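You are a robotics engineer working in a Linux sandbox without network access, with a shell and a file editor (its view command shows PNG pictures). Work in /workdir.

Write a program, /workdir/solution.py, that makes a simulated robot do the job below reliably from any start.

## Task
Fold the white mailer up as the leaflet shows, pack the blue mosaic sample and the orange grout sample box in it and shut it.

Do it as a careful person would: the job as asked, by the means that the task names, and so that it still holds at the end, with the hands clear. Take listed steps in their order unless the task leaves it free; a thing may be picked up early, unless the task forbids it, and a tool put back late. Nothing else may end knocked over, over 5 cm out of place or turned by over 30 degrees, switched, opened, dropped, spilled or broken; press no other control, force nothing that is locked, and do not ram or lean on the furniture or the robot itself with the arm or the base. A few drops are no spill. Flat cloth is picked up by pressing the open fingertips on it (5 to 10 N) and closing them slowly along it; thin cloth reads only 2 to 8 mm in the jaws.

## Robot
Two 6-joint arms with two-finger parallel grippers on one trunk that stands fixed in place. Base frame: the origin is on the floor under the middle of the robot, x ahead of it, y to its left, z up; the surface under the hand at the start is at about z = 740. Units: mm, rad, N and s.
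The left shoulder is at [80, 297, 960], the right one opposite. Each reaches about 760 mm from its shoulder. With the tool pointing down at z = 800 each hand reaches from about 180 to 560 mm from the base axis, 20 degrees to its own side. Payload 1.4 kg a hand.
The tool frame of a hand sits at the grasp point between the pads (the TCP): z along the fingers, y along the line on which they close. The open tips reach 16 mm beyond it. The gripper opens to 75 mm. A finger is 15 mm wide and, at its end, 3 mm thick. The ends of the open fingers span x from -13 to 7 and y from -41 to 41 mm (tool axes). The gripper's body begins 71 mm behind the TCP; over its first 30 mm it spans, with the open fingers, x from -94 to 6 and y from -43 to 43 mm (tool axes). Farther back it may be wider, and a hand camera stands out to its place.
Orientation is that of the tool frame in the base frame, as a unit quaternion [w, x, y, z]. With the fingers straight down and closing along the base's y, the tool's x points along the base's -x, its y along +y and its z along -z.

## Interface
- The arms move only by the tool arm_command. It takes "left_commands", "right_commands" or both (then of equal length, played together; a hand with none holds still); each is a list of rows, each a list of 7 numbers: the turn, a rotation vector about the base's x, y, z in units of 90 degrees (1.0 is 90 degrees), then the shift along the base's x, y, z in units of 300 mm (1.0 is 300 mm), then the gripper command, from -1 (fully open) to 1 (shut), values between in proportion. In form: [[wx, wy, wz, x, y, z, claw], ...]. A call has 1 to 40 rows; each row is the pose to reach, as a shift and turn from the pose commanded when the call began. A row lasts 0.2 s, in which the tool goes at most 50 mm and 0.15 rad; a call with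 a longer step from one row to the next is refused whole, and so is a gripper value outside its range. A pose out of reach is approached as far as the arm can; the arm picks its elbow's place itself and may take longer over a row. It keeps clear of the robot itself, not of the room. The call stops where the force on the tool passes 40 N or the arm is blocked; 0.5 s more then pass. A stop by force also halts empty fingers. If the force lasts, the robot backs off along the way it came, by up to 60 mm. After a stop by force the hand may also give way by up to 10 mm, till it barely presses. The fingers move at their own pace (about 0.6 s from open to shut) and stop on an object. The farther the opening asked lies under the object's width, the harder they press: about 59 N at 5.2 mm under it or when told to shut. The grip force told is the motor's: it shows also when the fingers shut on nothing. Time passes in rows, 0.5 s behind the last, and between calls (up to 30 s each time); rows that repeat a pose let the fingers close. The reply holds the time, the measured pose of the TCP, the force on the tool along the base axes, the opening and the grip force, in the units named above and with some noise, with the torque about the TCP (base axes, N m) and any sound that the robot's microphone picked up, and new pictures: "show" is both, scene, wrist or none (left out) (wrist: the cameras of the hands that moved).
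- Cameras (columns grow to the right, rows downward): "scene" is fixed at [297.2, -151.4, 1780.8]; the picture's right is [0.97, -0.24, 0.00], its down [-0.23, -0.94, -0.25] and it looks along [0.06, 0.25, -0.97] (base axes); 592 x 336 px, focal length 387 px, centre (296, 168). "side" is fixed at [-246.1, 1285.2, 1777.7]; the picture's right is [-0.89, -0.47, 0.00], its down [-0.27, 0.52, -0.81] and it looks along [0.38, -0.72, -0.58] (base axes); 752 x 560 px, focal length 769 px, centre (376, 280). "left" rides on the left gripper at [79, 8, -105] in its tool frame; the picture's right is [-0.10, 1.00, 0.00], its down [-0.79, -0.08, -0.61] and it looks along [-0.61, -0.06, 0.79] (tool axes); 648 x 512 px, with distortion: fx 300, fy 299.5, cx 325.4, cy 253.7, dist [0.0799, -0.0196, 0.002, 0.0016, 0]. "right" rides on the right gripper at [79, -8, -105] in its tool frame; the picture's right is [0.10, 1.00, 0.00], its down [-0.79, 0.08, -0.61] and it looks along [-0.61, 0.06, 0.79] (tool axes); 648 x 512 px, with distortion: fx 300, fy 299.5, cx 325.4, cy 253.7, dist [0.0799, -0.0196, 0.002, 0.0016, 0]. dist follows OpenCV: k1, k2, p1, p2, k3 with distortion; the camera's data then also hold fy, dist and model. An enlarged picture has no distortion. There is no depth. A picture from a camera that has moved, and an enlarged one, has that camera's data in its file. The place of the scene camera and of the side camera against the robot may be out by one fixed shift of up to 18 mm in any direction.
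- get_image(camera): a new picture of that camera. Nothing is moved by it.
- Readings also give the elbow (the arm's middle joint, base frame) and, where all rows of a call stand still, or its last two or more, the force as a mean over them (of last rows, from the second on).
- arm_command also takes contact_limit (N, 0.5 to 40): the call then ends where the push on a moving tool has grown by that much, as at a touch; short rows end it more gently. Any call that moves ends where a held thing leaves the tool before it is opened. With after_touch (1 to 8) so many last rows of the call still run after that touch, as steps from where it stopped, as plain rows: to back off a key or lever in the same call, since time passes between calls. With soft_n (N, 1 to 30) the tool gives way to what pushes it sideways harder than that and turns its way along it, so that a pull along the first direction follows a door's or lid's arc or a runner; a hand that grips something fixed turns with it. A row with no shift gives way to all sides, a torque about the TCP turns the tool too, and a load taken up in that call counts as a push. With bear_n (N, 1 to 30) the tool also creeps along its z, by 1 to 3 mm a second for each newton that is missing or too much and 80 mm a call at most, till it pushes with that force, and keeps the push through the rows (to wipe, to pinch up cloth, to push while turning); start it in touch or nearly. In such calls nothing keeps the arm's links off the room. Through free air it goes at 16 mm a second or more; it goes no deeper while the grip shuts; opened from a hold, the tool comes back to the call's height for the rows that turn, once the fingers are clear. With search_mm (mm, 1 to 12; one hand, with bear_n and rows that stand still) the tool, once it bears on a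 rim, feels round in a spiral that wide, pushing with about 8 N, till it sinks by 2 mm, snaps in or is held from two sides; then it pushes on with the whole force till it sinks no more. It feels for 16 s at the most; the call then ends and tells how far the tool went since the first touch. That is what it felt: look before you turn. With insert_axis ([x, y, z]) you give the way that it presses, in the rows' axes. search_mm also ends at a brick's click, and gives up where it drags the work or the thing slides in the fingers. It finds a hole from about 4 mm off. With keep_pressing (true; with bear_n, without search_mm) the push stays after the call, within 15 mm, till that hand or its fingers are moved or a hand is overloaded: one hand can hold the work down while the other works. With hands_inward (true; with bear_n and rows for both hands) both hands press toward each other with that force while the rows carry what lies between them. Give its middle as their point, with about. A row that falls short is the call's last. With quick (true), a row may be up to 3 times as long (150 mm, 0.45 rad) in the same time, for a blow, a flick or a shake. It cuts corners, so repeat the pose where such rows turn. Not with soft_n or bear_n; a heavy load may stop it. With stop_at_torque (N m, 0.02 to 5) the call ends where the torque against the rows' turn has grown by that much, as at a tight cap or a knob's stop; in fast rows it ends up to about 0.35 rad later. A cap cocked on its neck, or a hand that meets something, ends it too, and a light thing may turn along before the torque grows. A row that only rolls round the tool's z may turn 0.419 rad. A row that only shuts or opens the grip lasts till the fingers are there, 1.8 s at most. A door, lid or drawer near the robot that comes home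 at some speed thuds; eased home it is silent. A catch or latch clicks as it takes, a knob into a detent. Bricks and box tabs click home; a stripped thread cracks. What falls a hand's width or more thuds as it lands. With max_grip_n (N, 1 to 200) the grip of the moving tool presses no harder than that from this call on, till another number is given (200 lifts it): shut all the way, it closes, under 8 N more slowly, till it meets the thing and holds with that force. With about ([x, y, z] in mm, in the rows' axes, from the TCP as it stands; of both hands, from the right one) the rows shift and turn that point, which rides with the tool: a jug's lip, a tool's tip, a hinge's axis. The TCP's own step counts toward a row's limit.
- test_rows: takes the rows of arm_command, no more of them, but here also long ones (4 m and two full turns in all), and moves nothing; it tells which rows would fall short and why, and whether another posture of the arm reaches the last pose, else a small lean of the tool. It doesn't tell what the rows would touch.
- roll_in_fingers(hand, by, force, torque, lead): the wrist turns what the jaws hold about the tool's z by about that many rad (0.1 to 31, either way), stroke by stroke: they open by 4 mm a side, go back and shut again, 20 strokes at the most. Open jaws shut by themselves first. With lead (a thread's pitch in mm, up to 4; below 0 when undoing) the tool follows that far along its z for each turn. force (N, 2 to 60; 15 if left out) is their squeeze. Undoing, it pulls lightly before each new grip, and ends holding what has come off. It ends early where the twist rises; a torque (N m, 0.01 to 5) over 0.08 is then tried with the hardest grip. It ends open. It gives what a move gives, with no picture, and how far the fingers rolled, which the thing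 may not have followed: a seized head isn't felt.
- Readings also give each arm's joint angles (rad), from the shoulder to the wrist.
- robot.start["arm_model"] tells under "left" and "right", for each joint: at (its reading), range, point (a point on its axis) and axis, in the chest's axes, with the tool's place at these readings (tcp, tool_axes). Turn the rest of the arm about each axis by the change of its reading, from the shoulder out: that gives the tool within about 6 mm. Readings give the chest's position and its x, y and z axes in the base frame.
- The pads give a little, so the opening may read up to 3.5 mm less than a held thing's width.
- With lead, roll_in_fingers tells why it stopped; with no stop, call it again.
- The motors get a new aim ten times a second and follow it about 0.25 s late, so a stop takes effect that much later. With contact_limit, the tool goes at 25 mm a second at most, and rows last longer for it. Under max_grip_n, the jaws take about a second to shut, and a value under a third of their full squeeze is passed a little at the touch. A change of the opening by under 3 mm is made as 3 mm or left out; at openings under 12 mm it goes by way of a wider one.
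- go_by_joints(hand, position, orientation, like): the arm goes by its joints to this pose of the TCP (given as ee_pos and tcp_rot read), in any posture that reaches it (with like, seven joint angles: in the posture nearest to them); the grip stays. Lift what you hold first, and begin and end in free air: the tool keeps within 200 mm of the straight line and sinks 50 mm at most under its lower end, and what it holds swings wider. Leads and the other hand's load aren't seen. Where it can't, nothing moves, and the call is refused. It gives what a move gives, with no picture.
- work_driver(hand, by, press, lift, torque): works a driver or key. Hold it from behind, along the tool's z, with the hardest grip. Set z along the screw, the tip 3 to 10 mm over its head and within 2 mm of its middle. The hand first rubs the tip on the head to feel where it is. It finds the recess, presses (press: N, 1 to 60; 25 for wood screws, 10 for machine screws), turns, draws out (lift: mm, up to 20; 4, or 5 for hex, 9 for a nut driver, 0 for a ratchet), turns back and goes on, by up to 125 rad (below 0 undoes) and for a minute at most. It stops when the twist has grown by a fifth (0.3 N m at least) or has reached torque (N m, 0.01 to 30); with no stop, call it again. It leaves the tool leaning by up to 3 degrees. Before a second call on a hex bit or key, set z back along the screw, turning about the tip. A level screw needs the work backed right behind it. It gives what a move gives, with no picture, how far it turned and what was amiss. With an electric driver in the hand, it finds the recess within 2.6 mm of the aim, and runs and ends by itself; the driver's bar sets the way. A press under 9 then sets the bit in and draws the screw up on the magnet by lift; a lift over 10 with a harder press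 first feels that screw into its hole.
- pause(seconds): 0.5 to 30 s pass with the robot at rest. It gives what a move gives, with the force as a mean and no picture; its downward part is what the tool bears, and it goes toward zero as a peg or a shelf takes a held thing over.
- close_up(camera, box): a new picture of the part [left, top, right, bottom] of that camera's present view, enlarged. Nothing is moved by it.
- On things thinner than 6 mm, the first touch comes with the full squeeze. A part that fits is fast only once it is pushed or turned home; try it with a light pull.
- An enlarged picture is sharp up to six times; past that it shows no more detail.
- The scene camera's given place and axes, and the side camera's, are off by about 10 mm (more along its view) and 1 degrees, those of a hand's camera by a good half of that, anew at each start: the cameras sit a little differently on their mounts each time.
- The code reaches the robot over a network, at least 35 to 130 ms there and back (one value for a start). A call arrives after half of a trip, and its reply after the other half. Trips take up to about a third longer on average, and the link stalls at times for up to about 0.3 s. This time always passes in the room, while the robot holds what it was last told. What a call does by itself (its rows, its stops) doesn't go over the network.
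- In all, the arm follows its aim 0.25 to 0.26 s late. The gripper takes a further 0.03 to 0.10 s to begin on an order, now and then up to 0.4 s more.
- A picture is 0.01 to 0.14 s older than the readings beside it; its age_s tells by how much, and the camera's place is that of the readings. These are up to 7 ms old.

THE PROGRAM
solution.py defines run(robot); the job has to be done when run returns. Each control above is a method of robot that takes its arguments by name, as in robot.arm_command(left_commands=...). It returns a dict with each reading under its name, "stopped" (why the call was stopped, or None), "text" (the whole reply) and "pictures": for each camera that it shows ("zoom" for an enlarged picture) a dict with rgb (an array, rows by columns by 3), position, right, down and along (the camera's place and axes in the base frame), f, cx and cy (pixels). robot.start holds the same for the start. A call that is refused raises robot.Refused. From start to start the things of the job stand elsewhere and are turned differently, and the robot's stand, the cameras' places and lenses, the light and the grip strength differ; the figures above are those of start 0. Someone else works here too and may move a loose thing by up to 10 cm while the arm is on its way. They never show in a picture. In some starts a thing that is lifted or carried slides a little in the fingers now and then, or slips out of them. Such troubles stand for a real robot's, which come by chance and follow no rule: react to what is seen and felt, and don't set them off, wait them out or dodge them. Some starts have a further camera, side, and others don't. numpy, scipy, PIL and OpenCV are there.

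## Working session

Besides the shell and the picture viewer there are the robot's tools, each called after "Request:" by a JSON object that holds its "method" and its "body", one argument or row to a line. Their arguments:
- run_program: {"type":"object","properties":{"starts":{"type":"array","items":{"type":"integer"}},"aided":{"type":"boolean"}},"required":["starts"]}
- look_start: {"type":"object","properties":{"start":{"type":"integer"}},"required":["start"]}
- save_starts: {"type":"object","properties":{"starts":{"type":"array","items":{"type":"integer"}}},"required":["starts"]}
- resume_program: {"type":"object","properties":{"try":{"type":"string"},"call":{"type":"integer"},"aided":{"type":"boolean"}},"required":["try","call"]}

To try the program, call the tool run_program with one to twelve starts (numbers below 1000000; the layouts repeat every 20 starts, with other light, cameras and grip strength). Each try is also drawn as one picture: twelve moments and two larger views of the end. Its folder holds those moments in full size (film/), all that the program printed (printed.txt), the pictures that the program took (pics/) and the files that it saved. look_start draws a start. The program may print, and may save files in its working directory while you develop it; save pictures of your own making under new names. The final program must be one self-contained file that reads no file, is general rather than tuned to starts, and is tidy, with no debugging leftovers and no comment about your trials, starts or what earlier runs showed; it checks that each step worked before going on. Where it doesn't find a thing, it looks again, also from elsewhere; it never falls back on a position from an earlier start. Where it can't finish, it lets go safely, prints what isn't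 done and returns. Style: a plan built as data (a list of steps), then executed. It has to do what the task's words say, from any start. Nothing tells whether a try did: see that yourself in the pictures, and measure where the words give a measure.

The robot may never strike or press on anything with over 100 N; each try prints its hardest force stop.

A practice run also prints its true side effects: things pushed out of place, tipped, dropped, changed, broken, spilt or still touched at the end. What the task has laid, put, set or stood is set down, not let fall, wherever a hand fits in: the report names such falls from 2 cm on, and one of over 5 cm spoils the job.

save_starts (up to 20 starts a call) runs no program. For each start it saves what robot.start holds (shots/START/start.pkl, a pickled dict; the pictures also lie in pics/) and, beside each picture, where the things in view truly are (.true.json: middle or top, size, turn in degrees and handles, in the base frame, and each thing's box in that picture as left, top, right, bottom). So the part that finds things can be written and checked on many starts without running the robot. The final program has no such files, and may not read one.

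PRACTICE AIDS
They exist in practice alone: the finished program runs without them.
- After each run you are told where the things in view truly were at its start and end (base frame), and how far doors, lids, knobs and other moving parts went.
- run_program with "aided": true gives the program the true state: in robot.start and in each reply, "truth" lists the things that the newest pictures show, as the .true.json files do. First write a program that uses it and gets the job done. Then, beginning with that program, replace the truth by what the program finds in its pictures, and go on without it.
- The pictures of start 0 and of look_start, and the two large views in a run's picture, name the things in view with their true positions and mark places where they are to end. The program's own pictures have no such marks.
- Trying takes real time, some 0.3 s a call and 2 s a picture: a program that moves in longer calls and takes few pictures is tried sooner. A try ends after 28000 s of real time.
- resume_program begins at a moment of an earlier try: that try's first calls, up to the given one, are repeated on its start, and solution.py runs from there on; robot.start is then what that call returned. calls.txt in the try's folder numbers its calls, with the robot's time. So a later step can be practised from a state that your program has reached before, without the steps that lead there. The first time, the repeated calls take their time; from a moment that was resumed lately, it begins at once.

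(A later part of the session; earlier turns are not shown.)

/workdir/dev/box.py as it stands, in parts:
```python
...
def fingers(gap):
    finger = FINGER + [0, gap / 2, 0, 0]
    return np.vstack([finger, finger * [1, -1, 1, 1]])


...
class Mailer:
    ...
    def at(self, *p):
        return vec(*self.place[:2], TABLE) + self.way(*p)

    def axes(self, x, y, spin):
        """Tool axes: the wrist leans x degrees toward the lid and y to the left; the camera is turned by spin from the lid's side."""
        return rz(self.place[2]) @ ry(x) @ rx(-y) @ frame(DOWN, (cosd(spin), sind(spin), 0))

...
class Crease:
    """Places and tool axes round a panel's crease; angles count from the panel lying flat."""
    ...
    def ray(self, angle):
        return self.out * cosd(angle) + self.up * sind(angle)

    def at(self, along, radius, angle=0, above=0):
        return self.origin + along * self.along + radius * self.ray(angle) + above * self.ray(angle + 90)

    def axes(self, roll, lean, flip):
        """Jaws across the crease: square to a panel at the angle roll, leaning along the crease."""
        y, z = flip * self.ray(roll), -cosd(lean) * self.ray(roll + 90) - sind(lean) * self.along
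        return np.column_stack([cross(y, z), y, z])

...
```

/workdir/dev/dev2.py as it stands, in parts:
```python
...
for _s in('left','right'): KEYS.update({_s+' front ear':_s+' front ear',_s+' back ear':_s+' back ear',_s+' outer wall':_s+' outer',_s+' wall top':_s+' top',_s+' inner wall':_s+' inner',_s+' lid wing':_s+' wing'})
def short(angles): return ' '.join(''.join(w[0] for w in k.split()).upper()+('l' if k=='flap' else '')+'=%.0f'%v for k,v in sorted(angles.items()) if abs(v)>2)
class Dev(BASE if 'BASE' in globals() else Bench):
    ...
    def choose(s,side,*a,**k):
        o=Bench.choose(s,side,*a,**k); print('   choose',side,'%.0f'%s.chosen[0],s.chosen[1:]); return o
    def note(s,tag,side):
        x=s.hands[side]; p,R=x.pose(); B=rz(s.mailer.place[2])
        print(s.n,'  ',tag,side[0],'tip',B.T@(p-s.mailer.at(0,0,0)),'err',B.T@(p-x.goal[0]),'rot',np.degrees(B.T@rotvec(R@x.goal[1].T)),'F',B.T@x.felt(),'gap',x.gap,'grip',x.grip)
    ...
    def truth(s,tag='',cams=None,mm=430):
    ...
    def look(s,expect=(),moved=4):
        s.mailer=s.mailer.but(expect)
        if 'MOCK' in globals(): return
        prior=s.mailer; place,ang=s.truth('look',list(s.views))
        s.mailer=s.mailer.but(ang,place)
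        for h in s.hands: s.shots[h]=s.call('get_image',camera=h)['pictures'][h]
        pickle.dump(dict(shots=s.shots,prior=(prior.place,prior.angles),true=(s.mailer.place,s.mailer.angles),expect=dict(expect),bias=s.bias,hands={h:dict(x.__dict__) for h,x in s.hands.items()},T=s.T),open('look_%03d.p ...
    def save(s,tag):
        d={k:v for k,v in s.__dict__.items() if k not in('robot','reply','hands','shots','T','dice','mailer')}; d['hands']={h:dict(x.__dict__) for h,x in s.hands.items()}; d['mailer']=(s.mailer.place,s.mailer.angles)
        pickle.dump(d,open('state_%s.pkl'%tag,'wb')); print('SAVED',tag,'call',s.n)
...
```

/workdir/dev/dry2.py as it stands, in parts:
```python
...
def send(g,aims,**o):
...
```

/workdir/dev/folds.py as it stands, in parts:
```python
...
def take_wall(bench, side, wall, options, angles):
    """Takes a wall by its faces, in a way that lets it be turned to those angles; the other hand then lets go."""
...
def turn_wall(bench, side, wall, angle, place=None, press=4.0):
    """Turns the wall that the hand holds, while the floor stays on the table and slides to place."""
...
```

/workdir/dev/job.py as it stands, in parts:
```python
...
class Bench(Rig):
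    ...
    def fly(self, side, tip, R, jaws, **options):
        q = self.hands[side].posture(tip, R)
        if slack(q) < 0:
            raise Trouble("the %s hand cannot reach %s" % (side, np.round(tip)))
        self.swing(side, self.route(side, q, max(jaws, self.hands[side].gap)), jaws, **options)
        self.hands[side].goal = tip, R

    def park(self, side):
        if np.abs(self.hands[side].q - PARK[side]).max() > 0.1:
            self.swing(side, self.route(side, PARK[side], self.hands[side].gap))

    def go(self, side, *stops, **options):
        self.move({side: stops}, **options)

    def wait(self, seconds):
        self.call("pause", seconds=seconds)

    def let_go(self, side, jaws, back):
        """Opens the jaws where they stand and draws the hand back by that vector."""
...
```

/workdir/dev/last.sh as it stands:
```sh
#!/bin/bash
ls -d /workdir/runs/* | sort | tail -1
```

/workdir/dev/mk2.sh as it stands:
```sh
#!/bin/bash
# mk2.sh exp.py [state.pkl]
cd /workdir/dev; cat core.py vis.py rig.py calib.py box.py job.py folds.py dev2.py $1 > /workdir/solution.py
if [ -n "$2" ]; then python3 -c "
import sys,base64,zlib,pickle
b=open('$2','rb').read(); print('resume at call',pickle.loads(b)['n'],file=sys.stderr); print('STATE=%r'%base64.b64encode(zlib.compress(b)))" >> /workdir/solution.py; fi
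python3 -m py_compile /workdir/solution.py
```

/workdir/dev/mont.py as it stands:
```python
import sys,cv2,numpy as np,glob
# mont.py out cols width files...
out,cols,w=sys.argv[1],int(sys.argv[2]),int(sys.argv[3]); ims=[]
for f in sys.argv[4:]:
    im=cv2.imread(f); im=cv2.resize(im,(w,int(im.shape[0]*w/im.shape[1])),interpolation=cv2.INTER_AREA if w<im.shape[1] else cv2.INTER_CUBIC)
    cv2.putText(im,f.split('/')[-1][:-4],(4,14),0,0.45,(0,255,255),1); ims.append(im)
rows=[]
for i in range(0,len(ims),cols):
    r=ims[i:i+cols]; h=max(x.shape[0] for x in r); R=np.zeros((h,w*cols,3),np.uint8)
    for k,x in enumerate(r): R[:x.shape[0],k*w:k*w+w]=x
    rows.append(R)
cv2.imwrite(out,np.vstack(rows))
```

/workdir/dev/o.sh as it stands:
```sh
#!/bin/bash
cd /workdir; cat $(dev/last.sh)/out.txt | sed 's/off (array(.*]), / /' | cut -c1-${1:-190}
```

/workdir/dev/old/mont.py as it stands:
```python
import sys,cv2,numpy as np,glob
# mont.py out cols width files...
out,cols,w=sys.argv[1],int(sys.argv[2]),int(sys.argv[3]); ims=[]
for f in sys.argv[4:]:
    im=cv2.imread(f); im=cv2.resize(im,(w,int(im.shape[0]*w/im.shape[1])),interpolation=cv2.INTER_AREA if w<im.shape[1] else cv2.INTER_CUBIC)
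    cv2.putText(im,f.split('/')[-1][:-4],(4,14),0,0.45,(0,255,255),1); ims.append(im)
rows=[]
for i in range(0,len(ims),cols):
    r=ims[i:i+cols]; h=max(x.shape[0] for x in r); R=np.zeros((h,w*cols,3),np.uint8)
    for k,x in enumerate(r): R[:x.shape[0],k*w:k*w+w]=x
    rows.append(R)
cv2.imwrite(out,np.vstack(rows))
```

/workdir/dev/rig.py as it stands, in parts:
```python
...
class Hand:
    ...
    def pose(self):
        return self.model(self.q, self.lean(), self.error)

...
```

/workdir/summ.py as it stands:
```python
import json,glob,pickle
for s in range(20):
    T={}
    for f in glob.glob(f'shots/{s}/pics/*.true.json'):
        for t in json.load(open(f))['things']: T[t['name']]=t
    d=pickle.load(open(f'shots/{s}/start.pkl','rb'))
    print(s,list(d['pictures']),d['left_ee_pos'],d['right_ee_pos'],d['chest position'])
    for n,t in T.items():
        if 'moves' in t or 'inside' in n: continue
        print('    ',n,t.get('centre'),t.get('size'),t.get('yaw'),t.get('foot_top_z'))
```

```bash
cd /workdir/dev
cat > x3.py <<'E'
def exp(g):
    side='right'
    take_wall(g, side, "back", product((-145, -138, -130), (48, 42), (-56, -52, -60), (-1,)), (100, 125, 141))
    g.park('left')
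    turn_wall(g, side, "back", 141, press=5); g.note('bent',side); g.look(); g.save('bent')
    cr=Crease(g.mailer,'back'); a=g.mailer.angles['back']
    opt=g.choose('left',product((0,-10,-20),(20,35,10,45),(180,135,225)),lambda x,y,s:[(cr.at(60,50,a,-3-k),g.mailer.axes(x,y,s),0,g.mailer) for k in (0,30)],('back','lid'),12)
    R=g.mailer.axes(*opt)
    g.fly('left',cr.at(60,50,a,-35),R,0); g.go('left',(cr.at(60,50,a,-3),R),step=10)
    for f in (3,7,12,18):
        g.go('left',(cr.at(60,50,a,-3),R,0,f*cr.ray(a+90)),rest=2); g.note('push %d'%f,'left'); g.note('   ','right'); _,ang=g.truth('',['scene']); a=ang.get('back',a)
    g.save('jam')
    for k in range(3): g.wait(30); g.truth('hold',['scene'])
    g.let_go('left',0,-40*cr.ray(a+90)); g.park('left')
    turn_wall(g, side, "back", 92, press=2)
    g.let_go(side, 30, -75 * g.hands[side].pose()[1][:, 2]); g.truth('free',['scene'])
    for k in (5,15,30,30): g.wait(k); g.truth('free',['scene'])
    g.save('free')
E
sed -i "s/+'=%.0f'%v/+'=%.1f'%v/" dev2.py
./mk2.sh x3.py ../runs/043_start3/state_b.pkl; python3 dry2.py -v 3 | cut -c1-100| tail
```

```text
eback (most recent call last):
  File "/workdir/solution.py", line 1166, in run
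    try: exp(g)
         ~~~^^^
  File "/workdir/solution.py", line 1178, in exp
    g.go('left',(cr.at(60,50,a,-3),R,0,f*cr.ray(a+90)),rest=2); g.note('push %d'%f,'left'); g.note('
                                                                                                    
TypeError: cannot unpack non-iterable NoneType object

resume at call 66
```

Request:
{"method": "resume_program", "body": {
  "try": "043_start3",
  "call": 66,
  "aided": true
}}

```text
start 3: the program ran to its end; ended at 156 s after 20 calls; force stops 1, the hardest at 40 N; side effects: sample mailer lid is still touched; picture: runs/049_start3/film.png
truly, at the start (base frame, mm): white mailer middle [397.0, 145.0, 741.0], turned -91.0 degrees; blue mosaic sample middle [439.0, -185.0, 760.0], turned -83.0 degrees; white mailer inside top [401.0, 145.0, 743.0], turned -91.0 degrees; orange grout sample box middle [528.0, -176.0, 761.0], turned -88.0 degrees; white mailer front wall middle [302.0, 147.0, 741.0], turned to 0.0 degrees (shut 90.0, open 0.0); white mailer left front ear middle [305.0, 275.0, 741.0], turned to -0.0 degrees (shut 90.0, open 0.0); white mailer left outer wall middle [400.0, 280.0, 741.0], turned to 0.0 degrees (shut 90.0, open 0.0); white mailer left wall top middle [400.0, 314.0, 741.0], turned to 0.0 degrees (shut 90.0, open 0.0); white mailer back wall middle [493.0, 143.0, 741.0], turned to -0.0 degrees (shut 90.0, open 0.0); white mailer left back ear middle [494.0, 271.0, 741.0], turned to 0.0 degrees (shut 90.0, open 0.0); white mailer right front ear middle [300.0, 18.0, 741.0], turned to -0.0 degrees (shut 90.0, open 0.0); white mailer left inner wall middle [401.0, 349.0, 741.0], turned to 0.0 degrees (shut 90.0, open 0.0);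 white mailer right outer wall middle [394.0, 10.0, 741.0], turned to 0.0 degrees (shut 90.0, open 0.0); blue work shorts middle [514.0, -368.0, 772.0], its own corners (two of the hem, then the upper outer ends) [[554.0, -320.0, 741.0], [444.0, -340.0, 741.0], [427.0, -317.0, 766.0], [557.0, -277.0, 745.0]], the middle of its top edge [429.0, -360.0, 785.0], 20% lying open; white mailer right wall top middle [393.0, -25.0, 741.0], turned to 0.0 degrees (shut 90.0, open 0.0); white mailer right back ear middle [489.0, 14.0, 741.0], turned to 0.0 degrees (shut 90.0, open 0.0)
truly, at the end (base frame, mm): white mailer middle [389.0, 294.0, 768.0], turned -100.0 degrees; blue mosaic sample middle [439.0, -185.0, 760.0], turned -83.0 degrees; white mailer inside top [393.0, 293.0, 767.0], turned -100.0 degrees; orange grout sample box middle [528.0, -176.0, 761.0], turned -88.0 degrees; white mailer right wall top middle [358.0, 127.0, 768.0], turned to -1.6 degrees (shut 90.0, open 0.0); white mailer right outer wall middle [364.0, 161.0, 768.0], turned to 0.1 degrees (shut 90.0, open 0.0); white mailer right inner wall middle [351.0, 94.0, 766.0], turned to -1.2 degrees (shut 90.0, open 0.0); white mailer left back ear middle [499.0, 403.0, 750.0], turned to 17.6 degrees (shut 90.0, open 0.0); white mailer right back ear middle [453.0, 152.0, 742.0], turned to -0.2 degrees (shut 90.0, open 0.0); white mailer left lid wing middle [592.0, 374.0, 742.0], turned to 1.3 degrees (shut 90.0, open 0.0); white mailer back wall middle [477.0, 278.0, 742.0], turned to 23.5 degrees (shut 90.0, open 0.0); white mailer lid middle [570.0, 261.0, 742.0], turned to 0.3 degrees (shut 90.0, open 0.0); white mailer right front ear middle [281.0, 183.0, 806.0], turned to 0.6 degrees (shut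 90.0, open 0.0); white mailer left outer wall middle [413.0, 427.0, 768.0], turned to 0.3 degrees (shut 90.0, open 0.0); white mailer left wall top middle [419.0, 461.0, 768.0], turned to 0.1 degrees (shut 90.0, open 0.0); white mailer right lid wing middle [550.0, 147.0, 742.0], turned to -0.0 degrees (shut 90.0, open 0.0)
truly, parts that move: white mailer front wall turns from 90 (shut) to 0 (open) degrees: 0 at the start, 0 to 1.2 on the way, 1 at the end; white mailer left front ear turns from 90 (shut) to 0 (open) degrees: -0 at the start, -0 to 0.3 on the way, 0.3 at the end; white mailer left outer wall turns from 90 (shut) to 0 (open) degrees: 0 at the start, 0 to 0.3 on the way, 0.3 at the end; white mailer left wall top turns from 90 (shut) to 0 (open) degrees: 0 at the start, 0 to 0.1 on the way, 0.1 at the end; white mailer back wall turns from 90 (shut) to 0 (open) degrees: -0 at the start, -0.2 to 59.2 on the way, 23.5 at the end; white mailer left back ear turns from 90 (shut) to 0 (open) degrees: 0 at the start, 0 to 38.8 on the way, 17.6 at the end; white mailer right front ear turns from 90 (shut) to 0 (open) degrees: -0 at the start, -0 to 0.6 on the way, 0.6 at the end; white mailer left inner wall turns from 90 (shut) to 0 (open) degrees: 0 at the start, 0 to 0 on the way, 0 at the end
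```

```bash
/workdir/dev/o.sh 200
```

```text
   choose right 16 ('table', (-145, 48, -56, -1))
72    face grip r tip [  86.  -144.6   45.7] err [-3.3  0.4  3.4] rot [0.3 0.3 0.9] F [ 0.4  0.7 -0.8] gap 1.8 grip 56.4
75    taken 58 shift -5.7 r tip [  92.6 -146.3   43.7] err [ 0.9 -1.7 -2. ] rot [-0.7 -0.3 -0.2] F [-0.3  0.1 -2. ] gap 1.8 grip 56.8
TEXT 77 ['stopped in row 12 (right hand): the held thing left the tool; the commanded pose is now the measured one'] stopped in row 12 (right hand): the held thing left the tool; the commanded pose is
81    bent r tip [  26.1 -145.8   35. ] err [ 2.6 -1.2  0.7] rot [ 0.2  0.3 -0.5] F [0.  0.1 0.5] gap 0.0 grip 32.9
83 t=0 look box [387.5 302.4  -6.5]  742.0, 0) B=27.1 LBE=17.6
SAVED bent call 85
   choose left 3 ('table', (-10, 10, 135))
TEXT 86 ['stopped in row 16 (left hand): the force on the tool passed its limit at 40 N (the readings are from after the stop); the commanded pose is now the measured one'] stopped in row 16 (left han
^^^^^^^^^^^^^^^^^^^^^^^^^^^^^^^^^^^^^^^^^^^^^^^^^^^^^^^^^^^^^^
  File "solution.py", line 328, in swing
    self.send({side: aims + aims[-1:]}, **options)
    ~~~~~~~~~^^^^^^^^^^^^^^^^^^^^^^^^^^^^^^^^^^^^^
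  File "solution.py", line 293, in send
    raise Trouble("the arm was stopped: " + halted)
<run_path>.Trouble: the arm was stopped: stopped in row 16 (left hand): the force on the tool passed its limit at 40 N (the readings are from after the stop); the commanded pose is now the measured on
```

```bash
cd /workdir
python3 summ.py | cut -c1-200; cat dev/pl.py dev/draw.py
```

```text
0 ['scene', 'right', 'left', 'side'] [296.6, 258.4, 952.2] [299.7, -402.0, 977.5] [-0.1, 0.1, 959.9]
     white mailer [315.0, 242.0, 741.0] [206.0, 128.0, 3.0] -88.0 [740.0, 743.0]
     blue mosaic sample [332.0, -121.0, 760.0] [105.0, 50.0, 17.0] -90.0 [752.0, 769.0]
     orange grout sample box [422.0, -124.0, 761.0] [90.0, 46.0, 18.0] -95.0 [752.0, 770.0]
     blue work shorts [414.0, -318.0, 772.0] None None None
1 ['scene', 'right', 'left', 'side'] [367.2, 460.8, 952.1] [297.3, -257.9, 1019.6] [-0.1, -0.0, 960.0]
     white mailer [276.0, 66.0, 741.0] [206.0, 128.0, 3.0] -107.0 [740.0, 743.0]
     blue mosaic sample [261.0, -256.0, 760.0] [105.0, 50.0, 17.0] -86.0 [752.0, 769.0]
     orange grout sample box [351.0, -252.0, 761.0] [90.0, 46.0, 18.0] -91.0 [752.0, 770.0]
     sample board [306.0, -254.0, 746.0] [140.0, 180.0, 12.0] -88.0 [740.0, 752.0]
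     blue work shorts [414.0, -468.0, 772.0] None None None
2 ['scene', 'right', 'left', 'side'] [297.0, 257.4, 1026.8] [273.4, -15.8, 954.5] [0.1, -0.1, 960.1]
     white mailer [301.0, 284.0, 741.0] [206.0, 128.0, 3.0] -82.0 [740.0, 743.0]
     blue mosaic sample [230.0, -182.0, 760.0] [105.0, 50.0, 17.0] -85.0 [752.0, 769.0]
     orange grout sample box [319.0, -177.0, 761.0] [90.0, 46.0, 18.0] -90.0 [752.0, 770.0]
     sample board [274.0, -180.0, 746.0] [140.0, 180.0, 12.0] -87.0 [740.0, 752.0]
3 ['scene', 'right', 'left', 'side'] [349.4, 181.5, 953.2] [333.7, -514.2, 952.7] [-0.2, -0.2, 960.0]
     white mailer [397.0, 145.0, 741.0] [206.0, 128.0, 3.0] -91.0 [740.0, 743.0]
     blue mosaic sample [439.0, -185.0, 760.0] [105.0, 50.0, 17.0] -83.0 [752.0, 769.0]
     orange grout sample box [528.0, -176.0, 761.0] [90.0, 46.0, 18.0] -88.0 [752.0, 770.0]
     blue work shorts [514.0, -368.0, 772.0] None None None
4 ['scene', 'right', 'left', 'side'] [317.3, 237.1, 1009.7] [273.4, -18.9, 953.3] [-0.0, -0.0, 960.2]
     white mailer [266.0, 249.0, 741.0] [206.0, 128.0, 3.0] -121.0 [740.0, 743.0]
     blue mosaic sample [247.0, -142.0, 760.0] [105.0, 50.0, 17.0] -82.0 [752.0, 769.0]
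     orange grout sample box [336.0, -133.0, 761.0] [90.0, 46.0, 18.0] -87.0 [752.0, 770.0]
     sample board [291.0, -138.0, 746.0] [140.0, 180.0, 12.0] -84.0 [740.0, 752.0]
5 ['scene', 'right', 'left', 'side'] [317.7, 235.4, 1027.2] [289.3, -427.0, 952.2] [-0.1, 0.1, 960.1]
     white mailer [371.0, 194.0, 741.0] [206.0, 128.0, 3.0] -67.0 [740.0, 743.0]
     blue mosaic sample [399.0, -114.0, 760.0] [105.0, 50.0, 17.0] -97.0 [752.0, 769.0]
     orange grout sample box [487.0, -128.0, 761.0] [90.0, 46.0, 18.0] -102.0 [752.0, 770.0]
     blue work shorts [464.0, -318.0, 772.0] None None None
6 ['scene', 'right', 'left', 'side'] [313.0, 119.0, 952.9] [337.1, -511.4, 954.3] [0.1, 0.1, 959.9]
     white mailer [389.0, 150.0, 741.0] [206.0, 128.0, 3.0] -96.0 [740.0, 743.0]
     blue mosaic sample [403.0, -182.0, 760.0] [105.0, 50.0, 17.0] -83.0 [752.0, 769.0]
     orange grout sample box [493.0, -174.0, 761.0] [90.0, 46.0, 18.0] -88.0 [752.0, 770.0]
     blue work shorts [514.0, -368.0, 772.0] None None None
7 ['scene', 'right', 'left', 'side'] [328.9, 291.9, 1022.2] [301.3, -399.4, 950.9] [-0.0, 0.2, 960.1]
     white mailer [251.0, 242.0, 741.0] [206.0, 128.0, 3.0] -83.0 [740.0, 743.0]
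     blue mosaic sample [348.0, -136.0, 760.0] [105.0, 50.0, 17.0] -85.0 [752.0, 769.0]
     orange grout sample box [438.0, -131.0, 761.0] [90.0, 46.0, 18.0] -90.0 [752.0, 770.0]
     blue work shorts [414.0, -318.0, 772.0] None None None
8 ['scene', 'right', 'left', 'side'] [262.5, 81.4, 1006.8] [278.4, -574.0, 953.3] [0.0, -0.0, 960.0]
     white mailer [324.0, 68.0, 741.0] [206.0, 128.0, 3.0] -110.0 [740.0, 743.0]
     blue mosaic sample [354.0, -271.0, 760.0] [105.0, 50.0, 17.0] -98.0 [752.0, 769.0]
     orange grout sample box [442.0, -286.0, 761.0] [90.0, 46.0, 18.0] -103.0 [752.0, 770.0]
     blue work shorts [464.0, -468.0, 772.0] None None None
9 ['scene', 'right', 'left', 'side'] [263.3, 77.5, 991.3] [334.2, -208.6, 990.5] [0.0, 0.2, 960.0]
     white mailer [342.0, 97.0, 741.0] [206.0, 128.0, 3.0] -71.0 [740.0, 743.0]
     blue mosaic sample [369.0, -217.0, 760.0] [105.0, 50.0, 17.0] -94.0 [752.0, 769.0]
     orange grout sample box [459.0, -226.0, 761.0] [90.0, 46.0, 18.0] -99.0 [752.0, 770.0]
     sample board [414.0, -222.0, 746.0] [140.0, 180.0, 12.0] -96.0 [740.0, 752.0]
10 ['scene', 'right', 'left', 'side'] [255.9, 474.4, 1013.9] [272.6, -454.9, 952.2] [0.1, -0.1, 960.0]
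     white mailer [465.0, 157.0, 741.0] [206.0, 128.0, 3.0] -61.0 [740.0, 743.0]
     blue mosaic sample [429.0, -174.0, 760.0] [105.0, 50.0, 17.0] -90.0 [752.0, 769.0]
     orange grout sample box [519.0, -177.0, 761.0] [90.0, 46.0, 18.0] -95.0 [752.0, 770.0]
     blue work shorts [564.0, -368.0, 772.0] None None None
     sample board [474.0, -176.0, 746.0] [140.0, 180.0, 12.0] -92.0 [740.0, 752.0]
11 ['scene', 'right', 'left', 'side'] [359.1, 164.1, 953.7] [271.6, -450.1, 1002.4] [0.2, 0.0, 960.0]
     white mailer [405.0, 163.0, 741.0] [206.0, 128.0, 3.0] -104.0 [740.0, 743.0]
     blue mosaic sample [350.0, -187.0, 760.0] [105.0, 50.0, 17.0] -86.0 [752.0, 769.0]
     orange grout sample box [440.0, -184.0, 761.0] [90.0, 46.0, 18.0] -91.0 [752.0, 770.0]
12 ['scene', 'right', 'left', 'side'] [324.2, 225.5, 991.0] [285.7, -425.1, 995.3] [-0.0, -0.1, 959.9]
     white mailer [446.0, 212.0, 741.0] [206.0, 128.0, 3.0] -95.0 [740.0, 743.0]
     blue mosaic sample [388.0, -138.0, 760.0] [105.0, 50.0, 17.0] -77.0 [752.0, 769.0]
     orange grout sample box [477.0, -121.0, 761.0] [90.0, 46.0, 18.0] -82.0 [752.0, 770.0]
     blue work shorts [514.0, -318.0, 772.0] None None None
13 ['scene', 'right', 'left', 'side'] [313.9, 239.1, 1013.0] [286.1, -427.0, 951.0] [0.0, -0.1, 960.0]
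     white mailer [264.0, 191.0, 741.0] [206.0, 128.0, 3.0] -72.0 [740.0, 743.0]
     blue mosaic sample [299.0, -178.0, 760.0] [105.0, 50.0, 17.0] -70.0 [752.0, 769.0]
     orange grout sample box [384.0, -149.0, 761.0] [90.0, 46.0, 18.0] -75.0 [752.0, 770.0]
     blue work shorts [364.0, -368.0, 772.0] None None None
14 ['scene', 'right', 'left', 'side'] [294.4, 157.4, 1015.7] [314.1, -114.6, 994.9] [0.0, 0.2, 959.9]
     white mailer [304.0, 182.0, 741.0] [206.0, 128.0, 3.0] -85.0 [740.0, 743.0]
     blue mosaic sample [355.0, -173.0, 760.0] [105.0, 50.0, 17.0] -93.0 [752.0, 769.0]
     orange grout sample box [445.0, -180.0, 761.0] [90.0, 46.0, 18.0] -98.0 [752.0, 770.0]
     sample board [400.0, -177.0, 746.0] [140.0, 180.0, 12.0] -95.0 [740.0, 752.0]
15 ['scene', 'right', 'left', 'side'] [255.8, 92.7, 1012.4] [285.2, -173.1, 990.1] [0.2, 0.0, 960.1]
     white mailer [312.0, 68.0, 741.0] [206.0, 128.0, 3.0] -103.0 [740.0, 743.0]
     blue mosaic sample [464.0, -223.0, 760.0] [105.0, 50.0, 17.0] 78.0 [752.0, 769.0]
     orange grout sample box [376.0, -202.0, 761.0] [90.0, 46.0, 18.0] 73.0 [752.0, 770.0]
     sample board [420.0, -212.0, 746.0] [140.0, 180.0, 12.0] 76.0 [740.0, 752.0]
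16 ['scene', 'right', 'left', 'side'] [316.1, 112.1, 953.3] [308.1, -131.0, 1004.4] [0.0, -0.1, 959.9]
     white mailer [376.0, 143.0, 741.0] [206.0, 128.0, 3.0] -67.0 [740.0, 743.0]
     blue mosaic sample [381.0, -189.0, 760.0] [105.0, 50.0, 17.0] -85.0 [752.0, 769.0]
     orange grout sample box [471.0, -185.0, 761.0] [90.0, 46.0, 18.0] -90.0 [752.0, 770.0]
     sample board [426.0, -187.0, 746.0] [140.0, 180.0, 12.0] -87.0 [740.0, 752.0]
17 ['scene', 'right', 'left', 'side'] [287.2, 171.1, 1003.7] [270.8, -37.8, 954.5] [-0.1, -0.1, 960.0]
     white mailer [296.0, 219.0, 741.0] [206.0, 128.0, 3.0] -84.0 [740.0, 743.0]
     blue mosaic sample [244.0, -138.0, 760.0] [105.0, 50.0, 17.0] 162.0 [752.0, 769.0]
     orange grout sample box [213.0, -222.0, 761.0] [90.0, 46.0, 18.0] 157.0 [752.0, 770.0]
     sample board [228.0, -180.0, 746.0] [140.0, 180.0, 12.0] 160.0 [740.0, 752.0]
18 ['scene', 'right', 'left', 'side'] [259.7, 88.3, 1017.4] [368.6, -239.1, 953.0] [0.0, 0.1, 960.0]
     white mailer [309.0, 86.0, 741.0] [206.0, 128.0, 3.0] -120.0 [740.0, 743.0]
     blue mosaic sample [268.0, -221.0, 760.0] [105.0, 50.0, 17.0] -90.0 [752.0, 769.0]
     orange grout sample box [358.0, -224.0, 761.0] [90.0, 46.0, 18.0] -95.0 [752.0, 770.0]
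     sample board [313.0, -222.0, 746.0] [140.0, 180.0, 12.0] -92.0 [740.0, 752.0]
     blue work shorts [414.0, -418.0, 772.0] None None None
19 ['scene', 'right', 'left', 'side'] [322.7, 227.5, 952.4] [281.7, -433.3, 952.0] [-0.0, -0.0, 960.1]
     white mailer [346.0, 182.0, 741.0] [206.0, 128.0, 3.0] -97.0 [740.0, 743.0]
     blue mosaic sample [400.0, -155.0, 760.0] [105.0, 50.0, 17.0] 89.0 [752.0, 769.0]
     orange grout sample box [310.0, -150.0, 761.0] [90.0, 46.0, 18.0] 84.0 [752.0, 770.0]
     blue work shorts [464.0, -368.0, 772.0] None None None
# offline planning on the current code: exec(open('pl.py').read())
exec(''.join(open('/workdir/dev/'+f).read() for f in('core.py','vis.py','rig.py','calib.py','box.py','job.py','folds.py','draw.py')))
import pickle
np.set_printoptions(precision=1,suppress=True,linewidth=200)
class _F: start=pickle.load(open('/workdir/shots/3/start.pkl','rb'))
g=Bench(_F); g.leaflet=640
def bal(side,tip,R,jaws):
    q=g.hands[side].posture(tip,R); return g.balls(side,q,jaws) if slack(q)>=0 else None
def worst(side,poses,touch=(),other=None,floor=-1e9):
    w=(1e9,'')
    for p in poses:
        w=min(w,g.margin(side,*p,touch,other))
        if w[0]<floor: break
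    return round(float(w[0]),1),w[1]
def pic(m,arms,az=150,el=28,text='',**k):
    return draw(m.place,m.angles,{s:(g.hands[s].posture(t,R),j) for s,(t,R,j) in arms.items()},az,el,text=text,**k)
# offline drawing of mailer + arms (painter's algorithm)
def draw(place,angles,arms,az=200,el=30,size=420,span=520,centre=(0,0,60),text=''):
    O,B=vec(place[0],place[1],TABLE),rz(place[2]); im=np.full((size,size,3),(120,160,190),np.uint8)
    v=vec(cosd(az)*cosd(el),sind(az)*cosd(el),sind(el)); r=unit(cross(UP,v)) if el<89 else vec(-sind(az),cosd(az),0); u=cross(v,r); k=size/span; c=vec(*centre)
    px=lambda P:np.column_stack([(P-c)@r*k+size/2,size/2-(P-c)@u*k]); items=[]
    for n,(R,t) in folded(angles).items():
        o=np.array(PANELS[n][3],float); N,d=BORDERS[n]; lo,hi=o.min(0),o.max(0)
        G=np.stack(np.meshgrid(np.arange(lo[0],hi[0]+.1,1.2/k),np.arange(lo[1],hi[1]+.1,1.2/k)),-1).reshape(-1,2); e=(G@N.T-d).max(1); G,e=G[e<=0],e[e<=0]
        P=np.column_stack([G,np.full(len(G),1.5)])@R.T+t; sh=170+80*abs(R[:,2]@unit([.3,.5,.8]))
        items.append((P,np.where(e[:,None]>-1.5/k,60,sh)*np.ones(3)))
    for side,(q,gap) in arms.items():
        for *p,rad in arm_balls(side,q,gap):
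            p=B.T@(vec(*p)-O); g=np.arange(-rad,rad+.01,.9/k); a,b=[x.ravel() for x in np.meshgrid(g,g)]; m=a*a+b*b<=rad*rad; a,b=a[m],b[m]; h=np.sqrt(rad*rad-a*a-b*b)
            items.append((p+a[:,None]*r+b[:,None]*u+h[:,None]*v,(0.45+0.55*h/rad)[:,None]*(vec(200,90,60) if side=='left' else vec(60,90,200))))
    P=np.vstack([i[0] for i in items]); C=np.vstack([i[1] for i in items]); o=np.argsort(P@v); uv=px(P[o]).astype(int); C=C[o]
    zb=np.full((size,size),-1e9); z=(P@v)[o]
    for du,dv in((0,0),(1,0),(0,1),(1,1)):
        w=uv+[du,dv]; m=((w>=0)&(w<size)).all(1); m[m]&=z[m]>zb[w[m,1],w[m,0]]; im[w[m,1],w[m,0]]=C[m]; zb[w[m,1],w[m,0]]=z[m]
    cv2.putText(im,text,(4,14),0,.45,(0,0,0),1); return im
def sheet(ims,cols=4,out='/tmp/m.png'):
    ims=ims+[ims[0]*0]*(-len(ims)%cols); cv2.imwrite(out,np.vstack([np.hstack(ims[i:i+cols]) for i in range(0,len(ims),cols)]))
```

```bash
cd /workdir; python3 dev/mont.py /tmp/a.png 4 480 $(for i in $(seq 0 19); do ls shots/$i/pics/*scene.png; done)
```

```text
(no output)
```

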